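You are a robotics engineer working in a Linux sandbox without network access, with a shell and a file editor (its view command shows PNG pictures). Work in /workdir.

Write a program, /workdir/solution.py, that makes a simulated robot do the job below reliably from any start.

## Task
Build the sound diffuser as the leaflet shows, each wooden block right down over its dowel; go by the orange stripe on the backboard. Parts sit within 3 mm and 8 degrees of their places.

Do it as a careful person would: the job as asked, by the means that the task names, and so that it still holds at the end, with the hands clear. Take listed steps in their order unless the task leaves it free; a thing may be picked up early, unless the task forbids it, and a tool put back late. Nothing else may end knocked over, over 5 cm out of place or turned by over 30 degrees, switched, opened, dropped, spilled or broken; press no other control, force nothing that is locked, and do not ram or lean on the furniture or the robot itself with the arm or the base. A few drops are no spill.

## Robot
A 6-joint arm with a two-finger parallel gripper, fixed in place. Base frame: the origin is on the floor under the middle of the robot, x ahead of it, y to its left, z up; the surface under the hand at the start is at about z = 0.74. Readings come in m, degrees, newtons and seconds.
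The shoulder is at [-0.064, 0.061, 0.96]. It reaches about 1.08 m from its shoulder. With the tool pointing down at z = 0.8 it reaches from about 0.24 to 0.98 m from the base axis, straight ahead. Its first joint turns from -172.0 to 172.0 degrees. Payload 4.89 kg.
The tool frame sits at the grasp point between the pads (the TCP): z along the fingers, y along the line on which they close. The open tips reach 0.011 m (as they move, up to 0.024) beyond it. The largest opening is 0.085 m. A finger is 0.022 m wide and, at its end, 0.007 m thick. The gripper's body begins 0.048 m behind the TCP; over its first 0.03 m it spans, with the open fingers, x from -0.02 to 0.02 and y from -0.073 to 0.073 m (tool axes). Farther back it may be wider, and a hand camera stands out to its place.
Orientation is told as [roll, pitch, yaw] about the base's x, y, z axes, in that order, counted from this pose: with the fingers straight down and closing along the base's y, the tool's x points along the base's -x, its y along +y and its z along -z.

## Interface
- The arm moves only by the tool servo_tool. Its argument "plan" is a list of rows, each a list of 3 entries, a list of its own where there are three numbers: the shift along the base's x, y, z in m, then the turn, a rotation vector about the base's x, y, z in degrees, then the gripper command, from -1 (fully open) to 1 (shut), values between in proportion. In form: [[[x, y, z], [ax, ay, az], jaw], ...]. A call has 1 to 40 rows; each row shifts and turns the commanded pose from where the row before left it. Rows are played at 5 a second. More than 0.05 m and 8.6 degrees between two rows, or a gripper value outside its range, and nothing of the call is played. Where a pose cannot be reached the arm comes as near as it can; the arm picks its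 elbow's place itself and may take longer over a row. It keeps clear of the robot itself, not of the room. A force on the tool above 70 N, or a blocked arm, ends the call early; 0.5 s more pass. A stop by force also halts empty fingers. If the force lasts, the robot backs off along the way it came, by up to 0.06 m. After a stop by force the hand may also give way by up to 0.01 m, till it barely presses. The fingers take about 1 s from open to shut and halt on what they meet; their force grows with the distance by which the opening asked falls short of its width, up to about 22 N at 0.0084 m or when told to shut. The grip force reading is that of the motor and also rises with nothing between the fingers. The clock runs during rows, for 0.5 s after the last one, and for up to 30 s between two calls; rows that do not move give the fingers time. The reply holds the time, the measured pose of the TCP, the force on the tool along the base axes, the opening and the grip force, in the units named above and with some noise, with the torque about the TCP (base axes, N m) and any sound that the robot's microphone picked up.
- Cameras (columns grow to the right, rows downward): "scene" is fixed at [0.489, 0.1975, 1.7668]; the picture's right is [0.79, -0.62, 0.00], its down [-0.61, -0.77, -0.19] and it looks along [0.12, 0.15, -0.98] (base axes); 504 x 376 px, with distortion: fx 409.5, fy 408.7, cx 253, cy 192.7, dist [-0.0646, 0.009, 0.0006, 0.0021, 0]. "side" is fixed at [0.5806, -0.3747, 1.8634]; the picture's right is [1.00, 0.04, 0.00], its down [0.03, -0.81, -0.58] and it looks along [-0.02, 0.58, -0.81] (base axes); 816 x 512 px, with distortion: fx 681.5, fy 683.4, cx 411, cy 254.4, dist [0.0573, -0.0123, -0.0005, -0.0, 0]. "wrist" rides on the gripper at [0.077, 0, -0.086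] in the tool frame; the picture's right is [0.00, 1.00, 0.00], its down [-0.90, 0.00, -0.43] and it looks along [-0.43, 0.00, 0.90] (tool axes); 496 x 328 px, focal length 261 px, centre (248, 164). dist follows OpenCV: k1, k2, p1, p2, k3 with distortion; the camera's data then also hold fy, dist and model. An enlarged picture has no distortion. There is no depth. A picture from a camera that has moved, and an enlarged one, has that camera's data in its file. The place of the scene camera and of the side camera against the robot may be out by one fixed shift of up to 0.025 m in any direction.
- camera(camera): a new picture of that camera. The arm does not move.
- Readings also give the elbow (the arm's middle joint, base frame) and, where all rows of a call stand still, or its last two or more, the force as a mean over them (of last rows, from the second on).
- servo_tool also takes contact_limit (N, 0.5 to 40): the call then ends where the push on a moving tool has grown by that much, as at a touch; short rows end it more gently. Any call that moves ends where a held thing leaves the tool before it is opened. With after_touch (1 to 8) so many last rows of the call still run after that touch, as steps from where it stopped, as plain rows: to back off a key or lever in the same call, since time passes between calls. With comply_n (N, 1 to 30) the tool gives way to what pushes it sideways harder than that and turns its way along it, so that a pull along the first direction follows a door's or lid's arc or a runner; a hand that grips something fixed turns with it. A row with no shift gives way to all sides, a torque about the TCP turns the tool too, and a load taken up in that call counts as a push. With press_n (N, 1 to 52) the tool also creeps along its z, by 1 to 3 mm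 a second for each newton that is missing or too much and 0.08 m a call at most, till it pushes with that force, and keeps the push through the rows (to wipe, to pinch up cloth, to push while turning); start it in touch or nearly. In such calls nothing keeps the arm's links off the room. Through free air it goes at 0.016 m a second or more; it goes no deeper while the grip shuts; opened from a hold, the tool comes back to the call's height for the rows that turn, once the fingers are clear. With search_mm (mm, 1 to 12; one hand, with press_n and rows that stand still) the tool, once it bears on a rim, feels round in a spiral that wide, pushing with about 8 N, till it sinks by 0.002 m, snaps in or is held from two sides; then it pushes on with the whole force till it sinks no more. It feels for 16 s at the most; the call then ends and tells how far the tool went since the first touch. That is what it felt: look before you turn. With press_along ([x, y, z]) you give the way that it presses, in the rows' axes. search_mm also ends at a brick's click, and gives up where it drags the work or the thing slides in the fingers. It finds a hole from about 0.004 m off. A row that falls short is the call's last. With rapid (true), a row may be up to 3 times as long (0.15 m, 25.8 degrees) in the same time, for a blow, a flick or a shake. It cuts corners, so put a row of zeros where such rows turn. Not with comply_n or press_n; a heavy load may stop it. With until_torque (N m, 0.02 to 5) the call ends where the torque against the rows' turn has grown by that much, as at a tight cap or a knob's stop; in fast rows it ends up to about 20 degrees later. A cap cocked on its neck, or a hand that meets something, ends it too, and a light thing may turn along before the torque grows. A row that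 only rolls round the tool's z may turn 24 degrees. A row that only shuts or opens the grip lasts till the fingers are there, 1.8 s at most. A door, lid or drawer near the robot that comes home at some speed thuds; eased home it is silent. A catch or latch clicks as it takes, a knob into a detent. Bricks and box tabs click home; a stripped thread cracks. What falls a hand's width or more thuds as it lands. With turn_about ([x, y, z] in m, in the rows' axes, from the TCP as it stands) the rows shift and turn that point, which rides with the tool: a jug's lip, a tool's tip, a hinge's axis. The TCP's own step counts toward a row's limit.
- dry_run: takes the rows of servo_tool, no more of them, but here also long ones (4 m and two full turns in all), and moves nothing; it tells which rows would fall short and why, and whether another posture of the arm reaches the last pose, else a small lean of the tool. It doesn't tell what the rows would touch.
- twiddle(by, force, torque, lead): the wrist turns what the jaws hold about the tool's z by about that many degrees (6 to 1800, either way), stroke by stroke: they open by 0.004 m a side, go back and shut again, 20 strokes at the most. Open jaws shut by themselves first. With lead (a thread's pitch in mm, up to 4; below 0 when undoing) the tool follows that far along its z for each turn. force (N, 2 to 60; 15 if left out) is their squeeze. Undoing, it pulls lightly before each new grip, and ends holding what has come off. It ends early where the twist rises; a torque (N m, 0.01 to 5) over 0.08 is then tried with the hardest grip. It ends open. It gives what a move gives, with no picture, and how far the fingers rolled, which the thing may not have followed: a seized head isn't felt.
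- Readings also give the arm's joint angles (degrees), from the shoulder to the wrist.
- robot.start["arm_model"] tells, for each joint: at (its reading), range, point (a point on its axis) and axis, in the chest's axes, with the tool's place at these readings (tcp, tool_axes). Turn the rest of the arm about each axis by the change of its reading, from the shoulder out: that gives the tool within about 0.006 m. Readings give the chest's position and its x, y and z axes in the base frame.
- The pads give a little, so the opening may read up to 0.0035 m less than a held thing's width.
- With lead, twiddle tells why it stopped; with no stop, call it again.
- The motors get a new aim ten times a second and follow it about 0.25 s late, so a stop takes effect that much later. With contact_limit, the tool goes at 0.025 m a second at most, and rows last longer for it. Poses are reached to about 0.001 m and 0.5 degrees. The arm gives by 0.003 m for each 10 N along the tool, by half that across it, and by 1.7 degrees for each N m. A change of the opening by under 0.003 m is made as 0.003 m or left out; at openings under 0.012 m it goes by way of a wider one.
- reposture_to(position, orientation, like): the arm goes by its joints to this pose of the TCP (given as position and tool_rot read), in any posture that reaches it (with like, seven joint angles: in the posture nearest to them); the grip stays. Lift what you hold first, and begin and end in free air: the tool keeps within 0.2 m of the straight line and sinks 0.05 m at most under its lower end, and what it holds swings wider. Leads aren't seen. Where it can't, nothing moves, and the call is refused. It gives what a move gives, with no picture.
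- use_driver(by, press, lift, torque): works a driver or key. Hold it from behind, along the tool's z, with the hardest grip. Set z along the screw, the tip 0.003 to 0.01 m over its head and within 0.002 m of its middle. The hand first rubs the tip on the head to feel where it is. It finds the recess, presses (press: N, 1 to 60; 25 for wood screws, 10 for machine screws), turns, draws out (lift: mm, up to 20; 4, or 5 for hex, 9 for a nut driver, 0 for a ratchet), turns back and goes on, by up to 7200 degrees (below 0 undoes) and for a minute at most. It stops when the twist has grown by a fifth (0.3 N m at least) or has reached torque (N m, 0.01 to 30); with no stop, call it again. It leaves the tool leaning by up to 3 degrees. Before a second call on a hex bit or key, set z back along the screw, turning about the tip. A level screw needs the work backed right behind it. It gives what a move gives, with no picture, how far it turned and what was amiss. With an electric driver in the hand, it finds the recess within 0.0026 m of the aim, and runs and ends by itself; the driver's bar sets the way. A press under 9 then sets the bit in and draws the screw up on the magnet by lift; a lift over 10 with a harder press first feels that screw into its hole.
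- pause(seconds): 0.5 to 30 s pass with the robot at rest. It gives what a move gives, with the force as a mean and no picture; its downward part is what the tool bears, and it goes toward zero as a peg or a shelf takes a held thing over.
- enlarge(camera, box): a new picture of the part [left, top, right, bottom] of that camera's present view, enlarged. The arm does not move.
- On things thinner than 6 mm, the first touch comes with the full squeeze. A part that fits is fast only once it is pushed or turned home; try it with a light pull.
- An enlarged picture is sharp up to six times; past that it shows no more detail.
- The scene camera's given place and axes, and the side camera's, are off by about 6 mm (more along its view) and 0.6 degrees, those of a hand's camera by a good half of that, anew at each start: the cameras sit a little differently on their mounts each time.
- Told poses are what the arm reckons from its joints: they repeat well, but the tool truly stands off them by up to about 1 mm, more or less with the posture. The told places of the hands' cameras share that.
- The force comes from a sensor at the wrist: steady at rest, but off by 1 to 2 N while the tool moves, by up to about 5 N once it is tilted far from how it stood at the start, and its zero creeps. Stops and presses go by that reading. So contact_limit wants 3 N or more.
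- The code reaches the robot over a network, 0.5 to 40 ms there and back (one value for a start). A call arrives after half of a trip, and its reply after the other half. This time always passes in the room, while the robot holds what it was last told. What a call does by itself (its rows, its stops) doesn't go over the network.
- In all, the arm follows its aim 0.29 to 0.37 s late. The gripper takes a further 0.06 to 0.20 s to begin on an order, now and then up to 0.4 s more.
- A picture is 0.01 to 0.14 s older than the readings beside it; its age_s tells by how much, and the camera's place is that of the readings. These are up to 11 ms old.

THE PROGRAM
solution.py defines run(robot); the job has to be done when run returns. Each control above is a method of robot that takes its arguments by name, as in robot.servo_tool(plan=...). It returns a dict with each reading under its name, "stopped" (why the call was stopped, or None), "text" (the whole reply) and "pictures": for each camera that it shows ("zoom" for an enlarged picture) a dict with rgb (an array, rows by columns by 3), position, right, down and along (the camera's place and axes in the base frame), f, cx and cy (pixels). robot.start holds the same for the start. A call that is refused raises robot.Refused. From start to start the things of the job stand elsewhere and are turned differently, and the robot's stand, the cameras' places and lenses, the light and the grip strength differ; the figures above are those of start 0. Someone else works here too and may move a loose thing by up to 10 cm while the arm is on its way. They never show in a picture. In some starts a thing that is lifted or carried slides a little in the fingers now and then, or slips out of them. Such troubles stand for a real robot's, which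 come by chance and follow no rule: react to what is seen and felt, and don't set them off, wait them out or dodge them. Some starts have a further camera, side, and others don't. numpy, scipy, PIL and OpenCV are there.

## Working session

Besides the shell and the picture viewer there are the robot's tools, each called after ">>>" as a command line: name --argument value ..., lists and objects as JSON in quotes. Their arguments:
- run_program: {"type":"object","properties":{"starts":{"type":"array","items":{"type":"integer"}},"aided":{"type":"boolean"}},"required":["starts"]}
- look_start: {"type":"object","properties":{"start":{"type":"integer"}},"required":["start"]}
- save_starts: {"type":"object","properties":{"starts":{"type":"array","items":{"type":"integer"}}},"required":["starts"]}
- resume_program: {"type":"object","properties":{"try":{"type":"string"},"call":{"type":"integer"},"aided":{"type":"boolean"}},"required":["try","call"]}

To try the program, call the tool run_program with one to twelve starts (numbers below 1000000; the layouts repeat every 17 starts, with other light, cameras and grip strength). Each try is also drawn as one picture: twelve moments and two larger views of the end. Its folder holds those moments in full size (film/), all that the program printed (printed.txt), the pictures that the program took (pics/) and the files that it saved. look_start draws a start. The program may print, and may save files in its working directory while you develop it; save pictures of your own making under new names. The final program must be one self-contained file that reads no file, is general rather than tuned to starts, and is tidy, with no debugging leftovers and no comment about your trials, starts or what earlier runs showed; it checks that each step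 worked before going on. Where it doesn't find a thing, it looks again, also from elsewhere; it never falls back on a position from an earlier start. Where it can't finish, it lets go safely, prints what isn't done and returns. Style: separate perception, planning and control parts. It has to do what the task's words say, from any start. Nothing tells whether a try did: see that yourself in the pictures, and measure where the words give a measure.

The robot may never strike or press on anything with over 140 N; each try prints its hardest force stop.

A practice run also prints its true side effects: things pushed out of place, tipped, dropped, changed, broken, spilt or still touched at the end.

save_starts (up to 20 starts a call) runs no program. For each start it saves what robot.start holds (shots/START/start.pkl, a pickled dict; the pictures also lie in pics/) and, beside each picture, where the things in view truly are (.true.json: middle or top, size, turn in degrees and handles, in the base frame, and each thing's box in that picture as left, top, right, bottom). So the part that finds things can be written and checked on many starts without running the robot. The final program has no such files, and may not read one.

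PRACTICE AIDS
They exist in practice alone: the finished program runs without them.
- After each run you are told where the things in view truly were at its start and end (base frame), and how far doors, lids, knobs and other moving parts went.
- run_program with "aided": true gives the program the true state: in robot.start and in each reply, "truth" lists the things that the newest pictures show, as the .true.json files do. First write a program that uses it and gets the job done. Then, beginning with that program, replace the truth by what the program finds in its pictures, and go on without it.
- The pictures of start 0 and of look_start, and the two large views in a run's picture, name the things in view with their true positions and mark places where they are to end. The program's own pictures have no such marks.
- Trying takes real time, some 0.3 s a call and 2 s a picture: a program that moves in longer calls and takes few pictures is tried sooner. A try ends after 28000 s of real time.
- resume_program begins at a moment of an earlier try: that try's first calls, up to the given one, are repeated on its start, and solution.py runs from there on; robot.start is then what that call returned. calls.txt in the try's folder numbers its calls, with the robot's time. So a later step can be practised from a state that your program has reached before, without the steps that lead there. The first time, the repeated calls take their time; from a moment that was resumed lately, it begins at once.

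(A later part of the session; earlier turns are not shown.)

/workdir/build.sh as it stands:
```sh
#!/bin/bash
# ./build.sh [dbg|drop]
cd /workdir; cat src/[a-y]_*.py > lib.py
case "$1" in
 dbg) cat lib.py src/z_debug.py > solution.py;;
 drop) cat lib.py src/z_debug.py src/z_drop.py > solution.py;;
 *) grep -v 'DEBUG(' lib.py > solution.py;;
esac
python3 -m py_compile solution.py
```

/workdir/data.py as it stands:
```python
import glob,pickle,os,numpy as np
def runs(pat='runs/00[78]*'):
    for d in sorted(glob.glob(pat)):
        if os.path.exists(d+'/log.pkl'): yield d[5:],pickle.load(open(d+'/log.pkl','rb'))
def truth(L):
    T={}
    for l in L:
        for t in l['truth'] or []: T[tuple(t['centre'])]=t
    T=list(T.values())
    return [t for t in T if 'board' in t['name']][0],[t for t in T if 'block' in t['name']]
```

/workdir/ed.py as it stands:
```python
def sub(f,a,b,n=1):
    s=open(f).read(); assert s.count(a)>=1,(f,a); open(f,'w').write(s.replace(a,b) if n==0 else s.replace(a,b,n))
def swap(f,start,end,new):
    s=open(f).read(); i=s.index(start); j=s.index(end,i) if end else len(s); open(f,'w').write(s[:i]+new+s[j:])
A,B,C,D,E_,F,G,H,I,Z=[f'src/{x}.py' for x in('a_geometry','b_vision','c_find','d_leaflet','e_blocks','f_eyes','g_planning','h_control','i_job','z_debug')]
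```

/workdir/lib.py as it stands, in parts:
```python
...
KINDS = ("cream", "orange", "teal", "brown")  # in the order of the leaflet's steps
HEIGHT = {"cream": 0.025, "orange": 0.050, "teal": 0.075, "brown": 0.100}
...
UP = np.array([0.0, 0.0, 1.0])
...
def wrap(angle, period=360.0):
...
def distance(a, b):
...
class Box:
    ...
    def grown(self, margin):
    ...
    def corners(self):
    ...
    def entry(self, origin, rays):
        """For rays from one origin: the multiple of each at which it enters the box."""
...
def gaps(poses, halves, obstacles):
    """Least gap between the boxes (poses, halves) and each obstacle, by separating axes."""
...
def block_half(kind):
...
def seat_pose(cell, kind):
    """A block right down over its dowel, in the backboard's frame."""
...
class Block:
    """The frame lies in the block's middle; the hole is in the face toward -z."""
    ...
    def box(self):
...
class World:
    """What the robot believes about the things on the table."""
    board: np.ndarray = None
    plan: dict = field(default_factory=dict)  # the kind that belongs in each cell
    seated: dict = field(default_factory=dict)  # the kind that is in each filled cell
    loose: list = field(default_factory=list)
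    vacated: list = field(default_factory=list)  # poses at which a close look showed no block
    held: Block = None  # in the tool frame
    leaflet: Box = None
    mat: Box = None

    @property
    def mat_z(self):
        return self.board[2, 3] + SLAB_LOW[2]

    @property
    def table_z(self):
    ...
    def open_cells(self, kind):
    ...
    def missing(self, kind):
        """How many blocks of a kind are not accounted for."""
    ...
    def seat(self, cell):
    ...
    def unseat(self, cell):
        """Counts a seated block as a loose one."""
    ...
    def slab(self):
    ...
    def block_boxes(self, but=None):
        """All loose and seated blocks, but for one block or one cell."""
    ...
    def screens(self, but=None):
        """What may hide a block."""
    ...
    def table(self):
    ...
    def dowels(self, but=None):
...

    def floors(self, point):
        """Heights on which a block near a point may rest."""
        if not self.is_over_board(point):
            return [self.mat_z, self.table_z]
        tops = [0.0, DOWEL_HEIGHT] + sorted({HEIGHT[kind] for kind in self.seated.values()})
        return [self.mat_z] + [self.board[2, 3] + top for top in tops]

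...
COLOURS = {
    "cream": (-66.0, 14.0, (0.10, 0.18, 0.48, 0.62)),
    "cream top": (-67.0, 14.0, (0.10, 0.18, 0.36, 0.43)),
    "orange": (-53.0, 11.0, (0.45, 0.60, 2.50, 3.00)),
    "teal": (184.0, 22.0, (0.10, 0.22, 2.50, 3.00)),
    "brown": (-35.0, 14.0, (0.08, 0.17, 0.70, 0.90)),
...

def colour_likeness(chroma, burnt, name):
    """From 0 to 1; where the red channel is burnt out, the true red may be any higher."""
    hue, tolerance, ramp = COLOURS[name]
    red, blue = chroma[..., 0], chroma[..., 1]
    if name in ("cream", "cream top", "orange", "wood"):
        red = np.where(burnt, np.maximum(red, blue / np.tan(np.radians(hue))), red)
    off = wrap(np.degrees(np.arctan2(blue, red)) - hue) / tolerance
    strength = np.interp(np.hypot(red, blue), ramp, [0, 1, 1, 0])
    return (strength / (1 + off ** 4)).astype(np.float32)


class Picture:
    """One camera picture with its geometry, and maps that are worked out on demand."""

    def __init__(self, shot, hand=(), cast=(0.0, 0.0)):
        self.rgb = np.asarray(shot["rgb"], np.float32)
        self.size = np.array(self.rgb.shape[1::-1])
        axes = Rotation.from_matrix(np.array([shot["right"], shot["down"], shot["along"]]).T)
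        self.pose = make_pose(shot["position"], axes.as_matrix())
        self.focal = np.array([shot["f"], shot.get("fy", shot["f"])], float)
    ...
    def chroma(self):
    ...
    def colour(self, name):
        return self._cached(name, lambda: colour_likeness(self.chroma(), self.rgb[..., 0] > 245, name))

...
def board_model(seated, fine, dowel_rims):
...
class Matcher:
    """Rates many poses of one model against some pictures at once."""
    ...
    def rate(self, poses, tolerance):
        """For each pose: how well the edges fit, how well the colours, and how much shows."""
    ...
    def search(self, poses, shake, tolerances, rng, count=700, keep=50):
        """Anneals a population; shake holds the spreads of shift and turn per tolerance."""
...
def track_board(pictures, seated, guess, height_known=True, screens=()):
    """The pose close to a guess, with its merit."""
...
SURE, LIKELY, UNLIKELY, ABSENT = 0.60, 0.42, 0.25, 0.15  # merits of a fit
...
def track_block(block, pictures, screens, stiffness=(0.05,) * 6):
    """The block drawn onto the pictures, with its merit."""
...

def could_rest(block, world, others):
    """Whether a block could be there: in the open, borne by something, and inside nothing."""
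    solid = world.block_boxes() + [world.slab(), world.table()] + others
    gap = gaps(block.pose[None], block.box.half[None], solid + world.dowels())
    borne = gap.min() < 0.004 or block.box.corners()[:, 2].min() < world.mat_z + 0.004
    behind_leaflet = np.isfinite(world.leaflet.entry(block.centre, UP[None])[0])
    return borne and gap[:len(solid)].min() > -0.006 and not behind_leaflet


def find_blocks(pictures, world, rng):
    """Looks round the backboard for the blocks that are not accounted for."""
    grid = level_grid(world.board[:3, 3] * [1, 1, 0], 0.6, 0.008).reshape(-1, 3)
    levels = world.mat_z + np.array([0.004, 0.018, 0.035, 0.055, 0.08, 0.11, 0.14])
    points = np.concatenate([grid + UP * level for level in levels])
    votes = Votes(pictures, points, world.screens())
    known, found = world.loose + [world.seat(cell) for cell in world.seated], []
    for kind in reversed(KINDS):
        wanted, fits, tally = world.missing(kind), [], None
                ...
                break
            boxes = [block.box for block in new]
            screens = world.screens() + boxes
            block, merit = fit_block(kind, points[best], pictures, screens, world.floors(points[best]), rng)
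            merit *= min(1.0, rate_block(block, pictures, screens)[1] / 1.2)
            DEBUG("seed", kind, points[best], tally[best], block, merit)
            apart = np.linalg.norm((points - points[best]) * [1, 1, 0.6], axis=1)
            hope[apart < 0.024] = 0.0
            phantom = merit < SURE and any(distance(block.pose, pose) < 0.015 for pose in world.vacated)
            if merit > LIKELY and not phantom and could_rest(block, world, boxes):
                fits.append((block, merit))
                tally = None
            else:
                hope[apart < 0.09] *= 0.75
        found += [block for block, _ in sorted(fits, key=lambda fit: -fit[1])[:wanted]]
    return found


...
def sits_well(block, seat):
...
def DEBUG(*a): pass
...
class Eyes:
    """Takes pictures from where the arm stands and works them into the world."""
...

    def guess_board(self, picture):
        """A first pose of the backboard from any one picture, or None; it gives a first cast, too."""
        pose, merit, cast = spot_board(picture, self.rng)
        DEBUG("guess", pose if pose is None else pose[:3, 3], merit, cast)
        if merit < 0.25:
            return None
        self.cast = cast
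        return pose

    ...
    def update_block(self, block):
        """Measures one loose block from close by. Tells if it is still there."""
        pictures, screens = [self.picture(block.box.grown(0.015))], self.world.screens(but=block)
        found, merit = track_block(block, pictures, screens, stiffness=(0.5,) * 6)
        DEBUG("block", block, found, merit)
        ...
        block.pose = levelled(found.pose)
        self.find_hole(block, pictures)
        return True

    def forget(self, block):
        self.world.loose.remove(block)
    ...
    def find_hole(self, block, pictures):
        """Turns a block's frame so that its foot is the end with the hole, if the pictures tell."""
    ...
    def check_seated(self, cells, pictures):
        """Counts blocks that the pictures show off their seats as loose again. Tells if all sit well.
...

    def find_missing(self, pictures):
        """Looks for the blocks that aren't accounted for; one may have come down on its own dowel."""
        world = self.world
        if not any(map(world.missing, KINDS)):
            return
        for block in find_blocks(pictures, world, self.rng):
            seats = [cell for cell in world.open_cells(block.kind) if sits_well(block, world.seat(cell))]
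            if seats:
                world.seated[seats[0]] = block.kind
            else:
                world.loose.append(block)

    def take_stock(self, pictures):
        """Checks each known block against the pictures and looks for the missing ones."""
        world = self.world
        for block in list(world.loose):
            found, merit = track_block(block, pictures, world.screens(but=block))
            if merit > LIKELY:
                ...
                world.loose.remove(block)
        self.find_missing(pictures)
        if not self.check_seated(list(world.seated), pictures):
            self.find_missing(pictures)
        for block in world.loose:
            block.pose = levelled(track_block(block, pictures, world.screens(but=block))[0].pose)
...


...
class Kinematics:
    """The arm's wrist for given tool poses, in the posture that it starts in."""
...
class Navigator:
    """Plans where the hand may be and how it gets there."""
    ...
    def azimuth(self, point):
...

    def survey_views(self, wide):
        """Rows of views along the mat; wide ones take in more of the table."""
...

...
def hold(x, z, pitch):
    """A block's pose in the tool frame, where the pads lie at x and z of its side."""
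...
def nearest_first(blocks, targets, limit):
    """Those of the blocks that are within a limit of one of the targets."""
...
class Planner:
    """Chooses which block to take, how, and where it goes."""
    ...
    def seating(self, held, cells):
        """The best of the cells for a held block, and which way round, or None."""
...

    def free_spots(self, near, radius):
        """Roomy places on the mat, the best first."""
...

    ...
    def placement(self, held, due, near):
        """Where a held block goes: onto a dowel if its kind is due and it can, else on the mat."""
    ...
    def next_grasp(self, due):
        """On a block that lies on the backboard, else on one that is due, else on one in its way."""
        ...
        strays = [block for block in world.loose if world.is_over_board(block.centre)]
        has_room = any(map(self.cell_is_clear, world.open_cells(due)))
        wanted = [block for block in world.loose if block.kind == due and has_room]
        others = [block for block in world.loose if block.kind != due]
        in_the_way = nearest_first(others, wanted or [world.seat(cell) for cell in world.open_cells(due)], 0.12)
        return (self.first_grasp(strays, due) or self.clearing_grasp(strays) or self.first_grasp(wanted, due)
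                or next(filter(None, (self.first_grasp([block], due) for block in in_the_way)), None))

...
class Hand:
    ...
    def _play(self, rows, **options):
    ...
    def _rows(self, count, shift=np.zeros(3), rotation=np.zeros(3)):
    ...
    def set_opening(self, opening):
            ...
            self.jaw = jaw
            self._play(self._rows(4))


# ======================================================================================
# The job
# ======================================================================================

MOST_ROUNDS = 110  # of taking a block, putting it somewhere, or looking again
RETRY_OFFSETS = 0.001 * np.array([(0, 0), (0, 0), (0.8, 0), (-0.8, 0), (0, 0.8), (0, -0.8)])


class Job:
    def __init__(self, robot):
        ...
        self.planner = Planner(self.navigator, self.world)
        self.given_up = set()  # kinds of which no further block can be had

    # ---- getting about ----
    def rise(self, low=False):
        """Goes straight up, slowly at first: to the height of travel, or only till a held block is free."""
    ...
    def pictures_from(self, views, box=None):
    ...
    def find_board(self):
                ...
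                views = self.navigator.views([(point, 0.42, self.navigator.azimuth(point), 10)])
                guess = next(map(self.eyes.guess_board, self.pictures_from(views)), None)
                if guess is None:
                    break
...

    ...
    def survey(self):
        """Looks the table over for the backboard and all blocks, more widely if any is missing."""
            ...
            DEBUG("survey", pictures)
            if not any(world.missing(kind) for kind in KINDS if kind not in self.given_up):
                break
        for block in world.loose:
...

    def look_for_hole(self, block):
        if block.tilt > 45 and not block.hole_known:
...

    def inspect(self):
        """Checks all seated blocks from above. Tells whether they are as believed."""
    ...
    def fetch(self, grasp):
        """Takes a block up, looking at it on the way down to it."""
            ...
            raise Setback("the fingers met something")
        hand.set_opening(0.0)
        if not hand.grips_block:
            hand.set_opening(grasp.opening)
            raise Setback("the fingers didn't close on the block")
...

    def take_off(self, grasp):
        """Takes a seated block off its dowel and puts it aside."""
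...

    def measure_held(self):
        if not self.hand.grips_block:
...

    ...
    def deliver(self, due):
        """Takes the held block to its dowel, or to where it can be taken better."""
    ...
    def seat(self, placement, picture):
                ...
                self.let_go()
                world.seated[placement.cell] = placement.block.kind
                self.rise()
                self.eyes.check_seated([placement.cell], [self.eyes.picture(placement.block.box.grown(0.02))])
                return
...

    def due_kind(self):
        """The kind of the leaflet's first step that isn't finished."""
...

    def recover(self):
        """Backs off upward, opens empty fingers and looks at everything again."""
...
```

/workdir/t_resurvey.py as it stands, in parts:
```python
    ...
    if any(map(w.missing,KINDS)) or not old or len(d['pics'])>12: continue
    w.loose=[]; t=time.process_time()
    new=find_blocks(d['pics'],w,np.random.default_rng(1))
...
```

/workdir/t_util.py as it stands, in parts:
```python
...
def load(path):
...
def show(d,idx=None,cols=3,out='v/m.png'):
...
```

View /workdir/v/m.png

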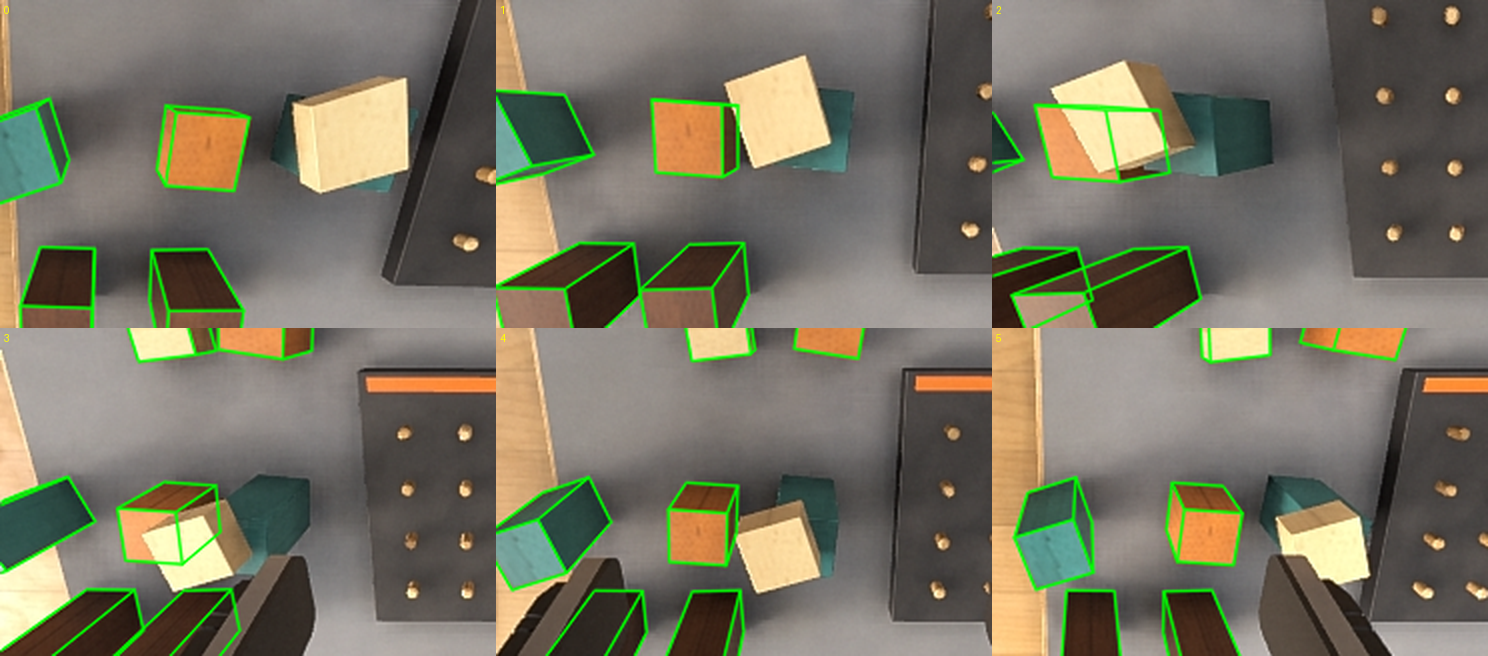

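```bash
cd /workdir; python3 - <<'E'
from ed import *
swap(B,'def colour_likeness','class Picture','''def colour_likeness(chroma, burnt, name):
    """From 0 to 1; where the red or the green channel is burnt out, its true value may be any higher."""
    hue, tolerance, ramp = COLOURS[name]
    red, blue = chroma[..., 0], chroma[..., 1]
    if name in ("cream", "cream top", "orange", "wood"):
        blue = np.where(burnt[..., 1], np.minimum(blue, -0.25), blue)
        red = np.where(burnt[..., 0], np.maximum(red, blue / np.tan(np.radians(hue))), red)
    off = wrap(np.degrees(np.arctan2(blue, red)) - hue) / tolerance
    strength = np.interp(np.hypot(red, blue), ramp, [0, 1, 1, 0])
    return (strength / (1 + off ** 4)).astype(np.float32)


''')
sub(B,'self.rgb[..., 0] > 245, name','self.rgb > 245, name')
sub(A,'''    held: Block = None  # in the tool frame
    leaflet''','''    suspects: list = field(default_factory=list)  # merits and places of fits that were too poor
    held: Block = None  # in the tool frame
    leaflet''')
swap(E_,'def could_rest','def find_blocks','''def is_credible(block, merit, world, others):
    """Whether a fit is a block: in the open, inside nothing and, unless it is sure, borne by something."""
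    solid = world.block_boxes() + [world.slab(), world.table()] + others
    gap = gaps(block.pose[None], block.box.half[None], solid + world.dowels())
    if gap[:len(solid)].min() < -0.006 or world.is_behind_leaflet(block.centre):
        return False
    borne = gap.min() < 0.004 or block.box.corners()[:, 2].min() < world.mat_z + 0.004
    vacated = any(distance(block.pose, pose) < 0.015 for pose in world.vacated)
    return merit > SURE or (merit > LIKELY and borne and not vacated)


''')
sub(E_,'''            phantom = merit < SURE and any(distance(block.pose, pose) < 0.015 for pose in world.vacated)
            if merit > LIKELY and not phantom and could_rest(block, world, boxes):
''','''            if is_credible(block, merit, world, boxes):
''')
sub(E_,'''                hope[apart < 0.09] *= 0.75
''','''                hope[apart < 0.09] *= 0.75
                world.suspects.append((merit, block))
''')
sub(A,'merits and places of fits that were too poor','fits that were too poor, each behind its merit')
sub(A,'''    def floors(self''','''    def is_behind_leaflet(self, point):
        return bool(np.isfinite(self.leaflet.entry(point, UP[None])[0]))

    def floors(self''')
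sub(F,'''        self.find_missing(pictures)
        if not self.check_seated(list(world.seated), pictures):
            self.find_missing(pictures)
''','''        world.suspects = []
        uncovering = self.find_missing(pictures)
        if not self.check_seated(list(world.seated), pictures) or uncovering:
            self.find_missing(pictures)
''')
swap(F,'    def find_missing','    def take_stock','''    def find_missing(self, pictures):
        """Looks for the blocks that aren't accounted for. Tells if it found any.

        One may have come down right over its own dowel.
        """
        world = self.world
        found = find_blocks(pictures, world, self.rng) if any(map(world.missing, KINDS)) else []
        for block in found:
            seats = [cell for cell in world.open_cells(block.kind) if sits_well(block, world.seat(cell))]
            if seats:
                world.seated[seats[0]] = block.kind
            else:
                self.find_hole(block, pictures)
                world.loose.append(block)
        return bool(found)

''')
sub(F,'''            else:
                self.find_hole(block, pictures)
                world.loose.append(block)
''','''            else:
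                world.loose.append(block)
''')
sub(F,'uncovering = self.find_missing','found_some = self.find_missing'); sub(F,'or uncovering:','or found_some:')
sub(F,'''    def guess_board(self, picture):''','''    def guess_board(self, picture, least_merit=0.25):''')
sub(F,'if merit < 0.25:','if merit < least_merit:')
sub(I,'''                guess = next(map(self.eyes.guess_board, self.pictures_from(views)), None)
''','''                guess = next((self.eyes.guess_board(picture, 0.42) for picture in self.pictures_from(views)), None)
''')
# planning
sub(G,'''    def survey_views(self''','''    def close_views(self, point):
        return self.views((point, 0.3, self.azimuth(point) + yaw, pitch)
                          for yaw, pitch in ((-70, 0), (0, 20), (0, -10), (70, 0)))

    def survey_views(self''')
sub(G,'''        has_room = any(map(self.cell_is_clear, world.open_cells(due)))
        wanted = [block for block in world.loose if block.kind == due and has_room]
        others = [block for block in world.loose if block.kind != due]
        in_the_way = nearest_first(others, wanted or [world.seat(cell) for cell in world.open_cells(due)], 0.12)
''','''        targets = wanted = [block for block in world.loose if block.kind == due]
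        if wanted and not self.has_room_for(due):
            targets, wanted = [world.seat(cell) for cell in world.open_cells(due)], []
        in_the_way = nearest_first([block for block in world.loose if block.kind != due], targets, 0.12)
''')
sub(G,'''    def free_spots(self''','''    def has_room_for(self, kind):
        """Whether a well-held block of a kind could be seated at all."""
        helds = (Block(kind, hold(0.0, HEIGHT[kind] / 2 - 0.007, pitch)) for pitch in (0, 15, -15, 30, -30))
        return any(self.seating(held, self.world.open_cells(kind)) for held in helds)

    def free_spots(self''')
# job
sub(I,'''        self.given_up = set()  # kinds of which no further block can be had
''','''        self.due = None  # the kind that is being seated
        self.searched = set()  # kinds that have been searched for with all care
        self.attempts = dict.fromkeys(KINDS, 0)  # since a block of the kind was last seated
''')
sub(I,'''MOST_ROUNDS = 110  # of taking a block, putting it somewhere, or looking again
''','''MOST_ROUNDS = 120  # of taking a block, putting it somewhere, or looking again
MOST_ATTEMPTS = 16  # at one kind without seating any
''')
sub(I,'if kind not in self.given_up):\n                break','if kind not in self.searched):\n                break')
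sub(I,'''    def look_for_hole(self''','''    def search(self, kind):
        """Surveys the table, then looks closely wherever something was like a missing block of a kind."""
        world, visited = self.world, []
        self.survey()
        self.searched.add(kind)
        for _, suspect in sorted(world.suspects, key=lambda item: -item[0]):
            near_mat = gaps(suspect.pose[None], suspect.box.half[None], [world.mat])[0] < 0.15
            new = not nearest_first([suspect], visited, 0.05) and not world.is_behind_leaflet(suspect.centre)
            if suspect.kind == kind and world.missing(kind) and near_mat and new and len(visited) < 8:
                visited.append(suspect)
                views = self.navigator.close_views(suspect.centre)
                self.eyes.find_missing(list(self.pictures_from(views, suspect.box.grown(0.04))))
        for block in world.loose:
            self.look_for_hole(block)

    def look_for_hole(self''')
swap(I,'    def take_off','    def measure_held','')
sub(I,'''                world.seated[placement.cell] = placement.block.kind
''','''                world.seated[placement.cell] = placement.block.kind
                self.attempts[placement.block.kind] = 0
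''')
swap(I,'    def due_kind','    def recover','''    def next_grasp(self):
        """For the first of the leaflet's steps at which something can still be done."""
        for kind in KINDS:
            if self.world.open_cells(kind) and self.attempts[kind] < MOST_ATTEMPTS:
                grasp = self.planner.next_grasp(kind)
                if grasp is None and kind not in self.searched:
                    self.search(kind)
                    grasp = self.planner.next_grasp(kind)
                if grasp:
                    self.due = kind
                    self.attempts[kind] += 1
                    return grasp
        return None

    def step(self):
        """Does the next thing. Tells whether anything is left to do."""
        if self.world.held:
            self.deliver(self.due)
            return True
        self.rise()
        grasp = self.next_grasp()
        if grasp is None:
            return not self.inspect()
        if grasp.cell:
            grasp.block, self.due = self.world.unseat(grasp.cell), None
        self.fetch(grasp)
        return True

''')
E
./build.sh drop; cat > t_stock.py <<'E'
from t_util import *
import lib,sys,time
for path in sys.argv[1:]:
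    d=load(path); w=d['world']; w.suspects=[]
    e=Eyes.__new__(Eyes); e.world=w; e.rng=np.random.default_rng(0)
    t=time.process_time(); e.take_stock(d['pics']); print(path,len(w.seated),[w.missing(k) for k in KINDS],[(b.kind,b.centre,round(b.tilt),round(track_block(b,d['pics'],w.screens(but=b))[1],2)) for b in w.loose if b.kind=='cream'],time.process_time()-t)
    pl=Planner(Navigator(Kinematics(d['start']),w),w); due=next(k for k in KINDS if w.open_cells(k))
    t=time.process_time(); g=pl.next_grasp(due); print(due,g and (g.block.kind,g.block.centre,g.cost,g.cell),time.process_time()-t)
E
sed -i 's/w.loose=\[\]; t=/w.loose=[]; w.suspects=[]; t=/' t_resurvey.py; python3 t_stock.py runs/018_start60/d0{1,2,3} runs/018_start76/d03
```

```text
runs/018_start60/d01 0 [0, 0, 0, 0] [('cream', array([0.42, 0.53, 0.76]), 0, 0.53), ('cream', array([0.46, 0.48, 0.76]), 0, 0.64), ('cream', array([0.72, 0.2 , 0.76]), 0, 0.63), ('cream', array([0.78, 0.15, 0.77]), 0, 0.64)] 4.471722404
cream ('cream', array([0.42, 0.53, 0.76]), np.float64(0.5000022918694417), None) 1.6386283319999997
runs/018_start60/d02 0 [0, 0, 0, 0] [('cream', array([0.42, 0.53, 0.76]), 4, 0.58), ('cream', array([0.72, 0.2 , 0.76]), 0, 0.62), ('cream', array([0.78, 0.15, 0.76]), 0, 0.61), ('cream', array([0.46, 0.48, 0.76]), 4, 0.62)] 11.482620313999998
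cream ('cream', array([0.72, 0.2 , 0.76]), np.float64(0.5000022918694417), None) 1.5808168930000015
runs/018_start60/d03 3 [0, 0, 0, 0] [('cream', array([0.47, 0.46, 0.76]), 4, 0.59)] 10.886006134999999
cream ('cream', array([0.47, 0.46, 0.76]), np.float64(0.5822503055351955), None) 0.2820192430000006
runs/018_start76/d03 0 [0, 0, 0, 0] [('cream', array([0.45, 0.57, 0.76]), 0, 0.7), ('cream', array([0.34, 0.59, 0.76]), 0, 0.68), ('cream', array([0.65, 0.28, 0.76]), 0, 0.66), ('cream', array([0.71, 0.39, 0.84]), 0, 0.79)] 13.237579695
cream ('cream', array([0.65, 0.28, 0.76]), np.float64(0.5000022918694417), None) 0.9830332239999962
```

```bash
cd /workdir
rm -rf runs/018*/pics; export OMP_NUM_THREADS=1; (python3 t_resurvey.py 0 'runs/01[38]*/d*_survey.pkl' > v/s0.txt & python3 t_resurvey.py 1 'runs/01[38]*/d*_survey.pkl' > v/s1.txt; wait); cat v/s0.txt v/s1.txt | wc -l; grep -h MISS v/s0.txt v/s1.txt;  python3 summ.py 018 0 | cut -c1-200; grep -h "makeshift\|didn't close" -A1 runs/018*/dbg.txt | cut -c1-150 | head -20
```

```text
67
018_start43/d12_s 2 2s MISS [('brown', array([0.8 , 0.3 , 0.77]), 90)] EXTRA [('brown', array([0.8 , 0.31, 0.77]), 90)]
== runs/018_start24 [780] END cpu138
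 mount [-3.11  1.69 -4.57] [0.11 0.11 0.13] | calib min 0.80
 lowered 0.8 0.9 1.8 1.1 1.2 1.1 1.1 0.6 1.0 1.0 0.6 0.7 0.8 1.3 1.1 0.9
 board merits [0.63, 0.64, 0.67, 0.69, 0.69, 0.7] held [0.75, 0.77, 0.81, 0.83] block [0.03, 0.67, 0.83, 0.85]
 pitches 0 0 0 38 0 105 75 135 38 127 38 127 38 0 0 0 8 8 38 0 0 0 8 8 15 23 23
== runs/018_start43 [673] END cpu80
 mount [ 0.19  1.11 -4.05] [ 0.42 -0.28 -0.17] | calib min 0.76
 lowered 1.1 0.9 0.6 0.9 1.1 1.2 1.1 1.0 1.5 0.4 2.9 P3.0 0.7 1.0 1.1 0.5 1.1
 board merits [0.66, 0.67, 0.69, 0.69, 0.69, 0.7] held [0.77, 0.77, 0.79, 0.79] block [0.84, 0.87, 0.88, 0.89]
 pitches 0 0 0 0 0 0 0 0 90 38 0 0 0 0 0 0 0 0 8 15 38
== runs/018_start59 [680] END cpu73
 mount [ 0.31  0.48 -1.55] [-0.28  0.1   0.07] | calib min 0.77
 lowered 1.0 0.8 0.6 0.8 1.0 0.8 1.2 0.9 0.6 9.8 P0.8 1.0 0.8 0.6 0.8 0.7 0.7
 board merits [0.55, 0.56, 0.56, 0.59, 0.61, 0.61] held [0.76, 0.78, 0.79, 0.79] block [0.87, 0.87, 0.88, 0.9]
 pitches 0 0 0 0 0 0 0 23 0 8 0 0 0 0 0 0 0 0 0 0 0 8 8
== runs/018_start60 [846] END cpu197
 mount [ 2.4   0.8  -1.24] [-0.04 -0.29  0.3 ] | calib min 0.46
 lowered 0.9 0.9 1.6 1.0 0.7 1.3 0.6 0.5 1.2 1.3 0.3 0.2 0.9 -0.1 0.8
 board merits [0.47, 0.5, 0.5, 0.5, 0.55, 0.56] held [0.78, 0.79, 0.8, 0.8] block [0.01, 0.84, 0.87, 0.88]
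 pitches 0 0 0 0 0 0 0 38 38 53 0 135 45 0 0 112 38 0 0 0 0 0 0 8 15
== runs/018_start65 [853] END cpu156
 mount [-0.15  0.7  -0.37] [-0.01 -0.09 -0.1 ] | calib min 0.83
 lowered 0.8 0.9 1.1 1.0 0.8 1.0 0.8 1.0 1.1 0.8 0.9 1.1 1.2 1.0 0.8 0.6 0.9
 board merits [0.67, 0.67, 0.68, 0.68, 0.7, 0.7] held [0.71, 0.83, 0.83, 0.84] block [0.02, 0.78, 0.88, 0.88]
 pitches 0 0 0 0 0 142 127 142 53 0 0 0 0 0 0 127 45 0 0 0 0 0 0 0 0 0 45 0 0 0 0 0
== runs/018_start76 [1004] END cpu300
 mount [ 1.18 -2.79 -1.45] [-0.12 -0.18 -0.21] | calib min 0.72
 lowered 1.2 0.9 1.2 1.1 0.9 2.2 P1.9 1.8 1.4 1.0 1.2 1.4 0.7 1.0 1.1 1.0
 board merits [0.61, 0.62, 0.63, 0.63, 0.66, 0.66] held [0.79, 0.81, 0.83, 0.84] block [0.37, 0.84, 0.85, 0.87]
 pitches 0 0 0 23 0 0 0 0 0 0 0 53 0 0 38 0 90 38 0 0 0 0 0 0 8 0 8 8
[153] makeshift cream 504 [np.float64(10.3), np.float64(10.3)] 2
[158] block m0.96 change [ 0.04 -0.2  -0.42] [0.23 0.3  0.04]
--
[81] makeshift cream 504 [np.float64(4.6), np.float64(4.6), np.float64(4.8), np.float64(4.8), np.float64(5.3)] 61
[86] block m0.95 change [0.15 0.07 0.19] [0.17 0.11 0.04]
--
[338] makeshift orange 840 [np.float64(8.2), np.float64(8.2), np.float64(8.8), np.float64(8.8)] 4
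[343] block m0.91 change [0.06 0.06 0.06] [ 0.03 -0.17  0.01]
--
[460] SETBACK the fingers didn't close on the block
[460] dump 14 setback
--
[533] makeshift orange 840 [np.float64(8.4), np.float64(8.4), np.float64(8.4), np.float64(8.4), np.float64(8.7)] 8
[537] block m0.91 change [ 0.31  0.34 -0.55] [-0.3   0.5   0.21]
--
[561] makeshift orange 840 [np.float64(8.5), np.float64(8.5), np.float64(8.8), np.float64(8.8), np.float64(8.9)] 8
[566] block m0.93 change [ 0.15 -0.01 -0.39] [0.08 0.18 0.3 ]
--
[674] makeshift orange 420 [] 0
[674] PLAN teal [702.43 405.35 788.28] tilt0 pitch0 open0.056 cost30.0 cpu273
```

```bash
cd /workdir; awk -F'[][]' '$2>=449 && $2<=483' runs/018_start59/dbg.txt | grep -v "seed\|lineup\|seated" | cut -c1-170; echo; grep "PLAN\|FORCED\|SETBACK [^d]" runs/018_start24/dbg.txt | sed -n 5,22p | cut -c1-110; python3 - <<'E'
from t_util import *
for f in sorted(glob.glob('runs/018_start60/d*_survey.pkl'))[::2]+sorted(glob.glob('runs/018_start59/d*_survey.pkl'))[::3]:
    d=load(f[:-4]); w=d['world']; P=sorted(d['pics'],key=lambda p:np.linalg.norm(p.position-w.board[:3,3]))[:6]
    scr=[b.box for b in w.loose]; model=board_model(w.seated,True,False); scr+= [Box(w.board@seat_pose(c,k),block_half(k)-.0003) for c,k in w.seated.items()]
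    print(f[5:21],len(w.seated),round(track_board(P,w.seated,w.board,screens=scr[:len(w.loose)])[1],2),[np.round([v[0] for v in Matcher(model,[p],scr).rate(w.board[None],.0012 if w.seated else .0008)[:2]],2).tolist() for p in P])
E
```

```text
[449] held m0.90 [ 0.33 -0.25 42.12] [ 0.2  -0.08 -0.09] change [ 0.03 -0.06 -0.49]
[449] lowered 0.6 [-0.7 -0.2  2.9]
[452] PLAN teal [405.51 747.14 787.94] tilt0 pitch0 open0.056 cost0.2 cpu57
[457] block m0.92 change [0.07 0.01 0.26] [ 0.22  0.04 -0.08]
[460] SETBACK the fingers didn't close on the block
[460] dump 14 setback
[482] board m0.61 moved [0.38 0.02] 0.02
[482] survey: missing [0, 0, 0, 0] mat [326. 698.  11.] 45 cpu62
[482] dump 15 survey
[482] PLAN teal [701.07 406.29 788.09] tilt0 pitch0 open0.056 cost0.2 cpu62

[126] PLAN cream [593.94 344.46 759.07] tilt90 pitch38 open0.056 cost9.9 cpu23
[161] SETBACK the block has left the fingers
[183] PLAN cream [508.99 586.31 763.79] tilt0 pitch0 open0.046 cost5.0 cpu31
[192] FORCED DROP cream 10 18
[215] PLAN cream [703.76 499.95 789.45] tilt154 pitch105 open0.046 cost76.1 cpu51
[224] FORCED DROP cream 23 31
[249] PLAN cream [548.11 528.17 770.87] tilt90 pitch75 open0.056 cost69.7 cpu74
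[258] FORCED DROP cream 15 31
[281] PLAN cream [545.76 501.89 764.08] tilt180 pitch135 open0.056 cost79.0 cpu83
[299] PLAN cream [478.46 543.71 771.08] tilt89 pitch38 open0.056 cost8.3 cpu86
[308] FORCED DROP cream 9 18
[331] PLAN cream [531.65 540.11 763.56] tilt180 pitch127 open0.056 cost78.3 cpu97
[349] PLAN cream [478.64 544.44 770.94] tilt90 pitch38 open0.056 cost8.3 cpu100
[358] FORCED DROP cream 10 18
[381] PLAN cream [549.18 352.42 752.7 ] tilt180 pitch127 open0.056 cost78.1 cpu109
[399] PLAN cream [495.94 527.5  771.14] tilt90 pitch38 open0.056 cost8.3 cpu112
[422] PLAN orange [596.2  606.74 776.57] tilt0 pitch0 open0.056 cost0.2 cpu113
[445] PLAN orange [451.78 643.52 776.27] tilt0 pitch0 open0.056 cost0.2 cpu114
018_start60/d01_ 0 0.62 [[0.73, 1.0], [0.65, 1.0], [0.73, 1.0], [0.59, 0.99], [0.58, 0.99], [0.62, 0.87]]
018_start60/d03_ 3 0.6 [[0.64, 1.0], [0.55, 1.0], [0.66, 0.98], [0.63, 0.98], [0.58, 0.95], [0.57, 0.99]]
018_start60/d06_ 3 0.58 [[0.64, 0.99], [0.57, 0.99], [0.67, 0.97], [0.57, 0.98], [0.54, 0.99], [0.59, 0.93]]
018_start60/d10_ 4 0.61 [[0.7, 0.99], [0.58, 0.98], [0.63, 0.98], [0.67, 0.96], [0.55, 0.99], [0.61, 0.94]]
018_start60/d14_ 5 0.59 [[0.64, 0.99], [0.59, 0.99], [0.61, 0.85], [0.61, 0.97], [0.58, 0.98], [0.6, 0.9]]
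018_start60/d18_ 6 0.58 [[0.67, 0.99], [0.59, 0.97], [0.61, 0.95], [0.65, 0.84], [0.57, 0.98], [0.61, 0.82]]
018_start59/d01_ 0 0.7 [[0.85, 1.0], [0.77, 0.99], [0.79, 0.99], [0.69, 0.97], [0.64, 0.97], [0.63, 0.98]]
018_start59/d07_ 1 0.69 [[0.76, 1.0], [0.76, 1.0], [0.74, 1.0], [0.64, 0.97], [0.68, 0.98], [0.65, 0.98]]
018_start59/d13_ 3 0.66 [[0.71, 1.0], [0.72, 0.97], [0.72, 0.99], [0.7, 0.94], [0.59, 0.97], [0.62, 0.97]]
```

```bash
cd /workdir; sed -n 457,463p runs/018_start59/calls.txt | cut -c1-330; grep -n "board m0.4\|board m0.5[01]" -B2 -A1 runs/018_start60/dbg.txt | cut -c1-130 | head -24;  grep calib runs/018_start60/dbg.txt | tr '\n' ' '; python3 - <<'E'
from t_util import *
d=load('runs/018_start59/d14'); print(d['tool'][:3,3]); show(d,[2,3],cols=2)
E
```

```text
457 880.6 s enlarge
458 883.9 s servo_tool
459 886.2 s servo_tool
460 888.4 s servo_tool
461 890.9 s servo_tool
462 893.0 s servo_tool
463 899.7 s servo_tool
180-[153] lowered 1.6 [0.2 0.2 2.8]
181-[156] seated (3, 0) m0.45 shown1.00 [0.36 1.71 0.21 0.31]
182:[176] board m0.50 moved [ 0.09 -0.51] 0.06
183-[176] seed cream [1060.25   49.28  754.98] v0.50 m0.35 tilt76 err[ 191.02 -184.99  -46.38] tilt0
--
201-[176] survey: missing [1, 0, 0, 0] mat [326. 702.  11.] 45 cpu62
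202-[176] dump 3 survey
203:[212] board m0.50 moved [-0.25  0.03] 0.16
204-[212] seed cream [1148.    401.31  768.98] v0.55 m0.10 tilt86 err[223.12 134.25 -44.91] tilt0
--
227-[217] dump 5 setback
228-[220] residual [ 1.17 -1.02 -2.3 ] [ 0.11 -0.08  0.06] {}
229:[239] board m0.47 moved [-0.07 -0.09] -0.07
230-[239] seed orange [451.92 577.22 768.98] v0.70 m0.69 tilt1 err[-0.68  0.    0.8 ] tilt0
--
255-[249] SETBACK dropped on purpose
256-[249] dump 7 setback
257:[271] board m0.50 moved [0.11 0.13] 0.02
258-[271] seed orange [460.03 521.35 785.98] v0.65 m0.70 tilt90 err[-0.53 -0.42  1.21] tilt90
[21] calib 0.72 [21] calib 0.72 [21] calib 0.46 [21] calib 0.58 [21] calib 0.58 [21] calib 0.54 [21] calib 0.66 [21] calib 0.58 [21] calib 0.70 [0.41 0.75 0.83]
```

View /workdir/v/m.png

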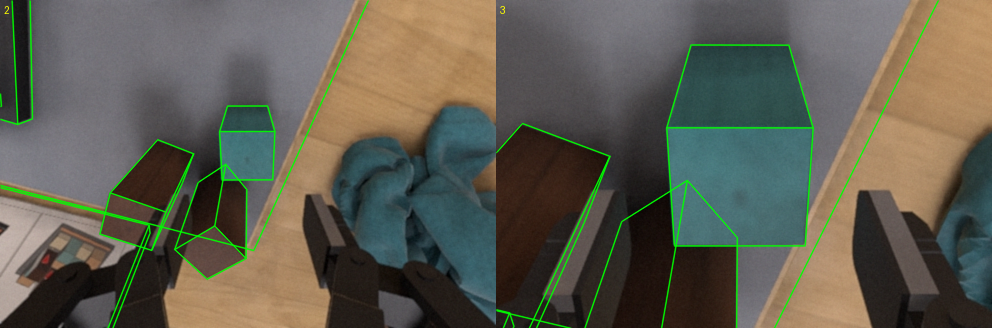

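```bash
cd /workdir; python3 - <<'E'
from ed import *
sub(H,'''            self._play(self._rows(4))''','''            self._play(self._rows(4))

    def grip(self):
        """Shuts the fingers, giving them more time if they lag. Tells whether a block is between them."""
        self.set_opening(0.0)
        DEBUG("grip", self.opening)
        if not self.grips_block:
            self._play(self._rows(5))
            DEBUG("grip again", self.opening)
        return self.grips_block''')
sub(I,'''        hand.set_opening(0.0)
        if not hand.grips_block:
''','''        if not hand.grip():
''')
E
./build.sh drop
```

```text
(no output)
```

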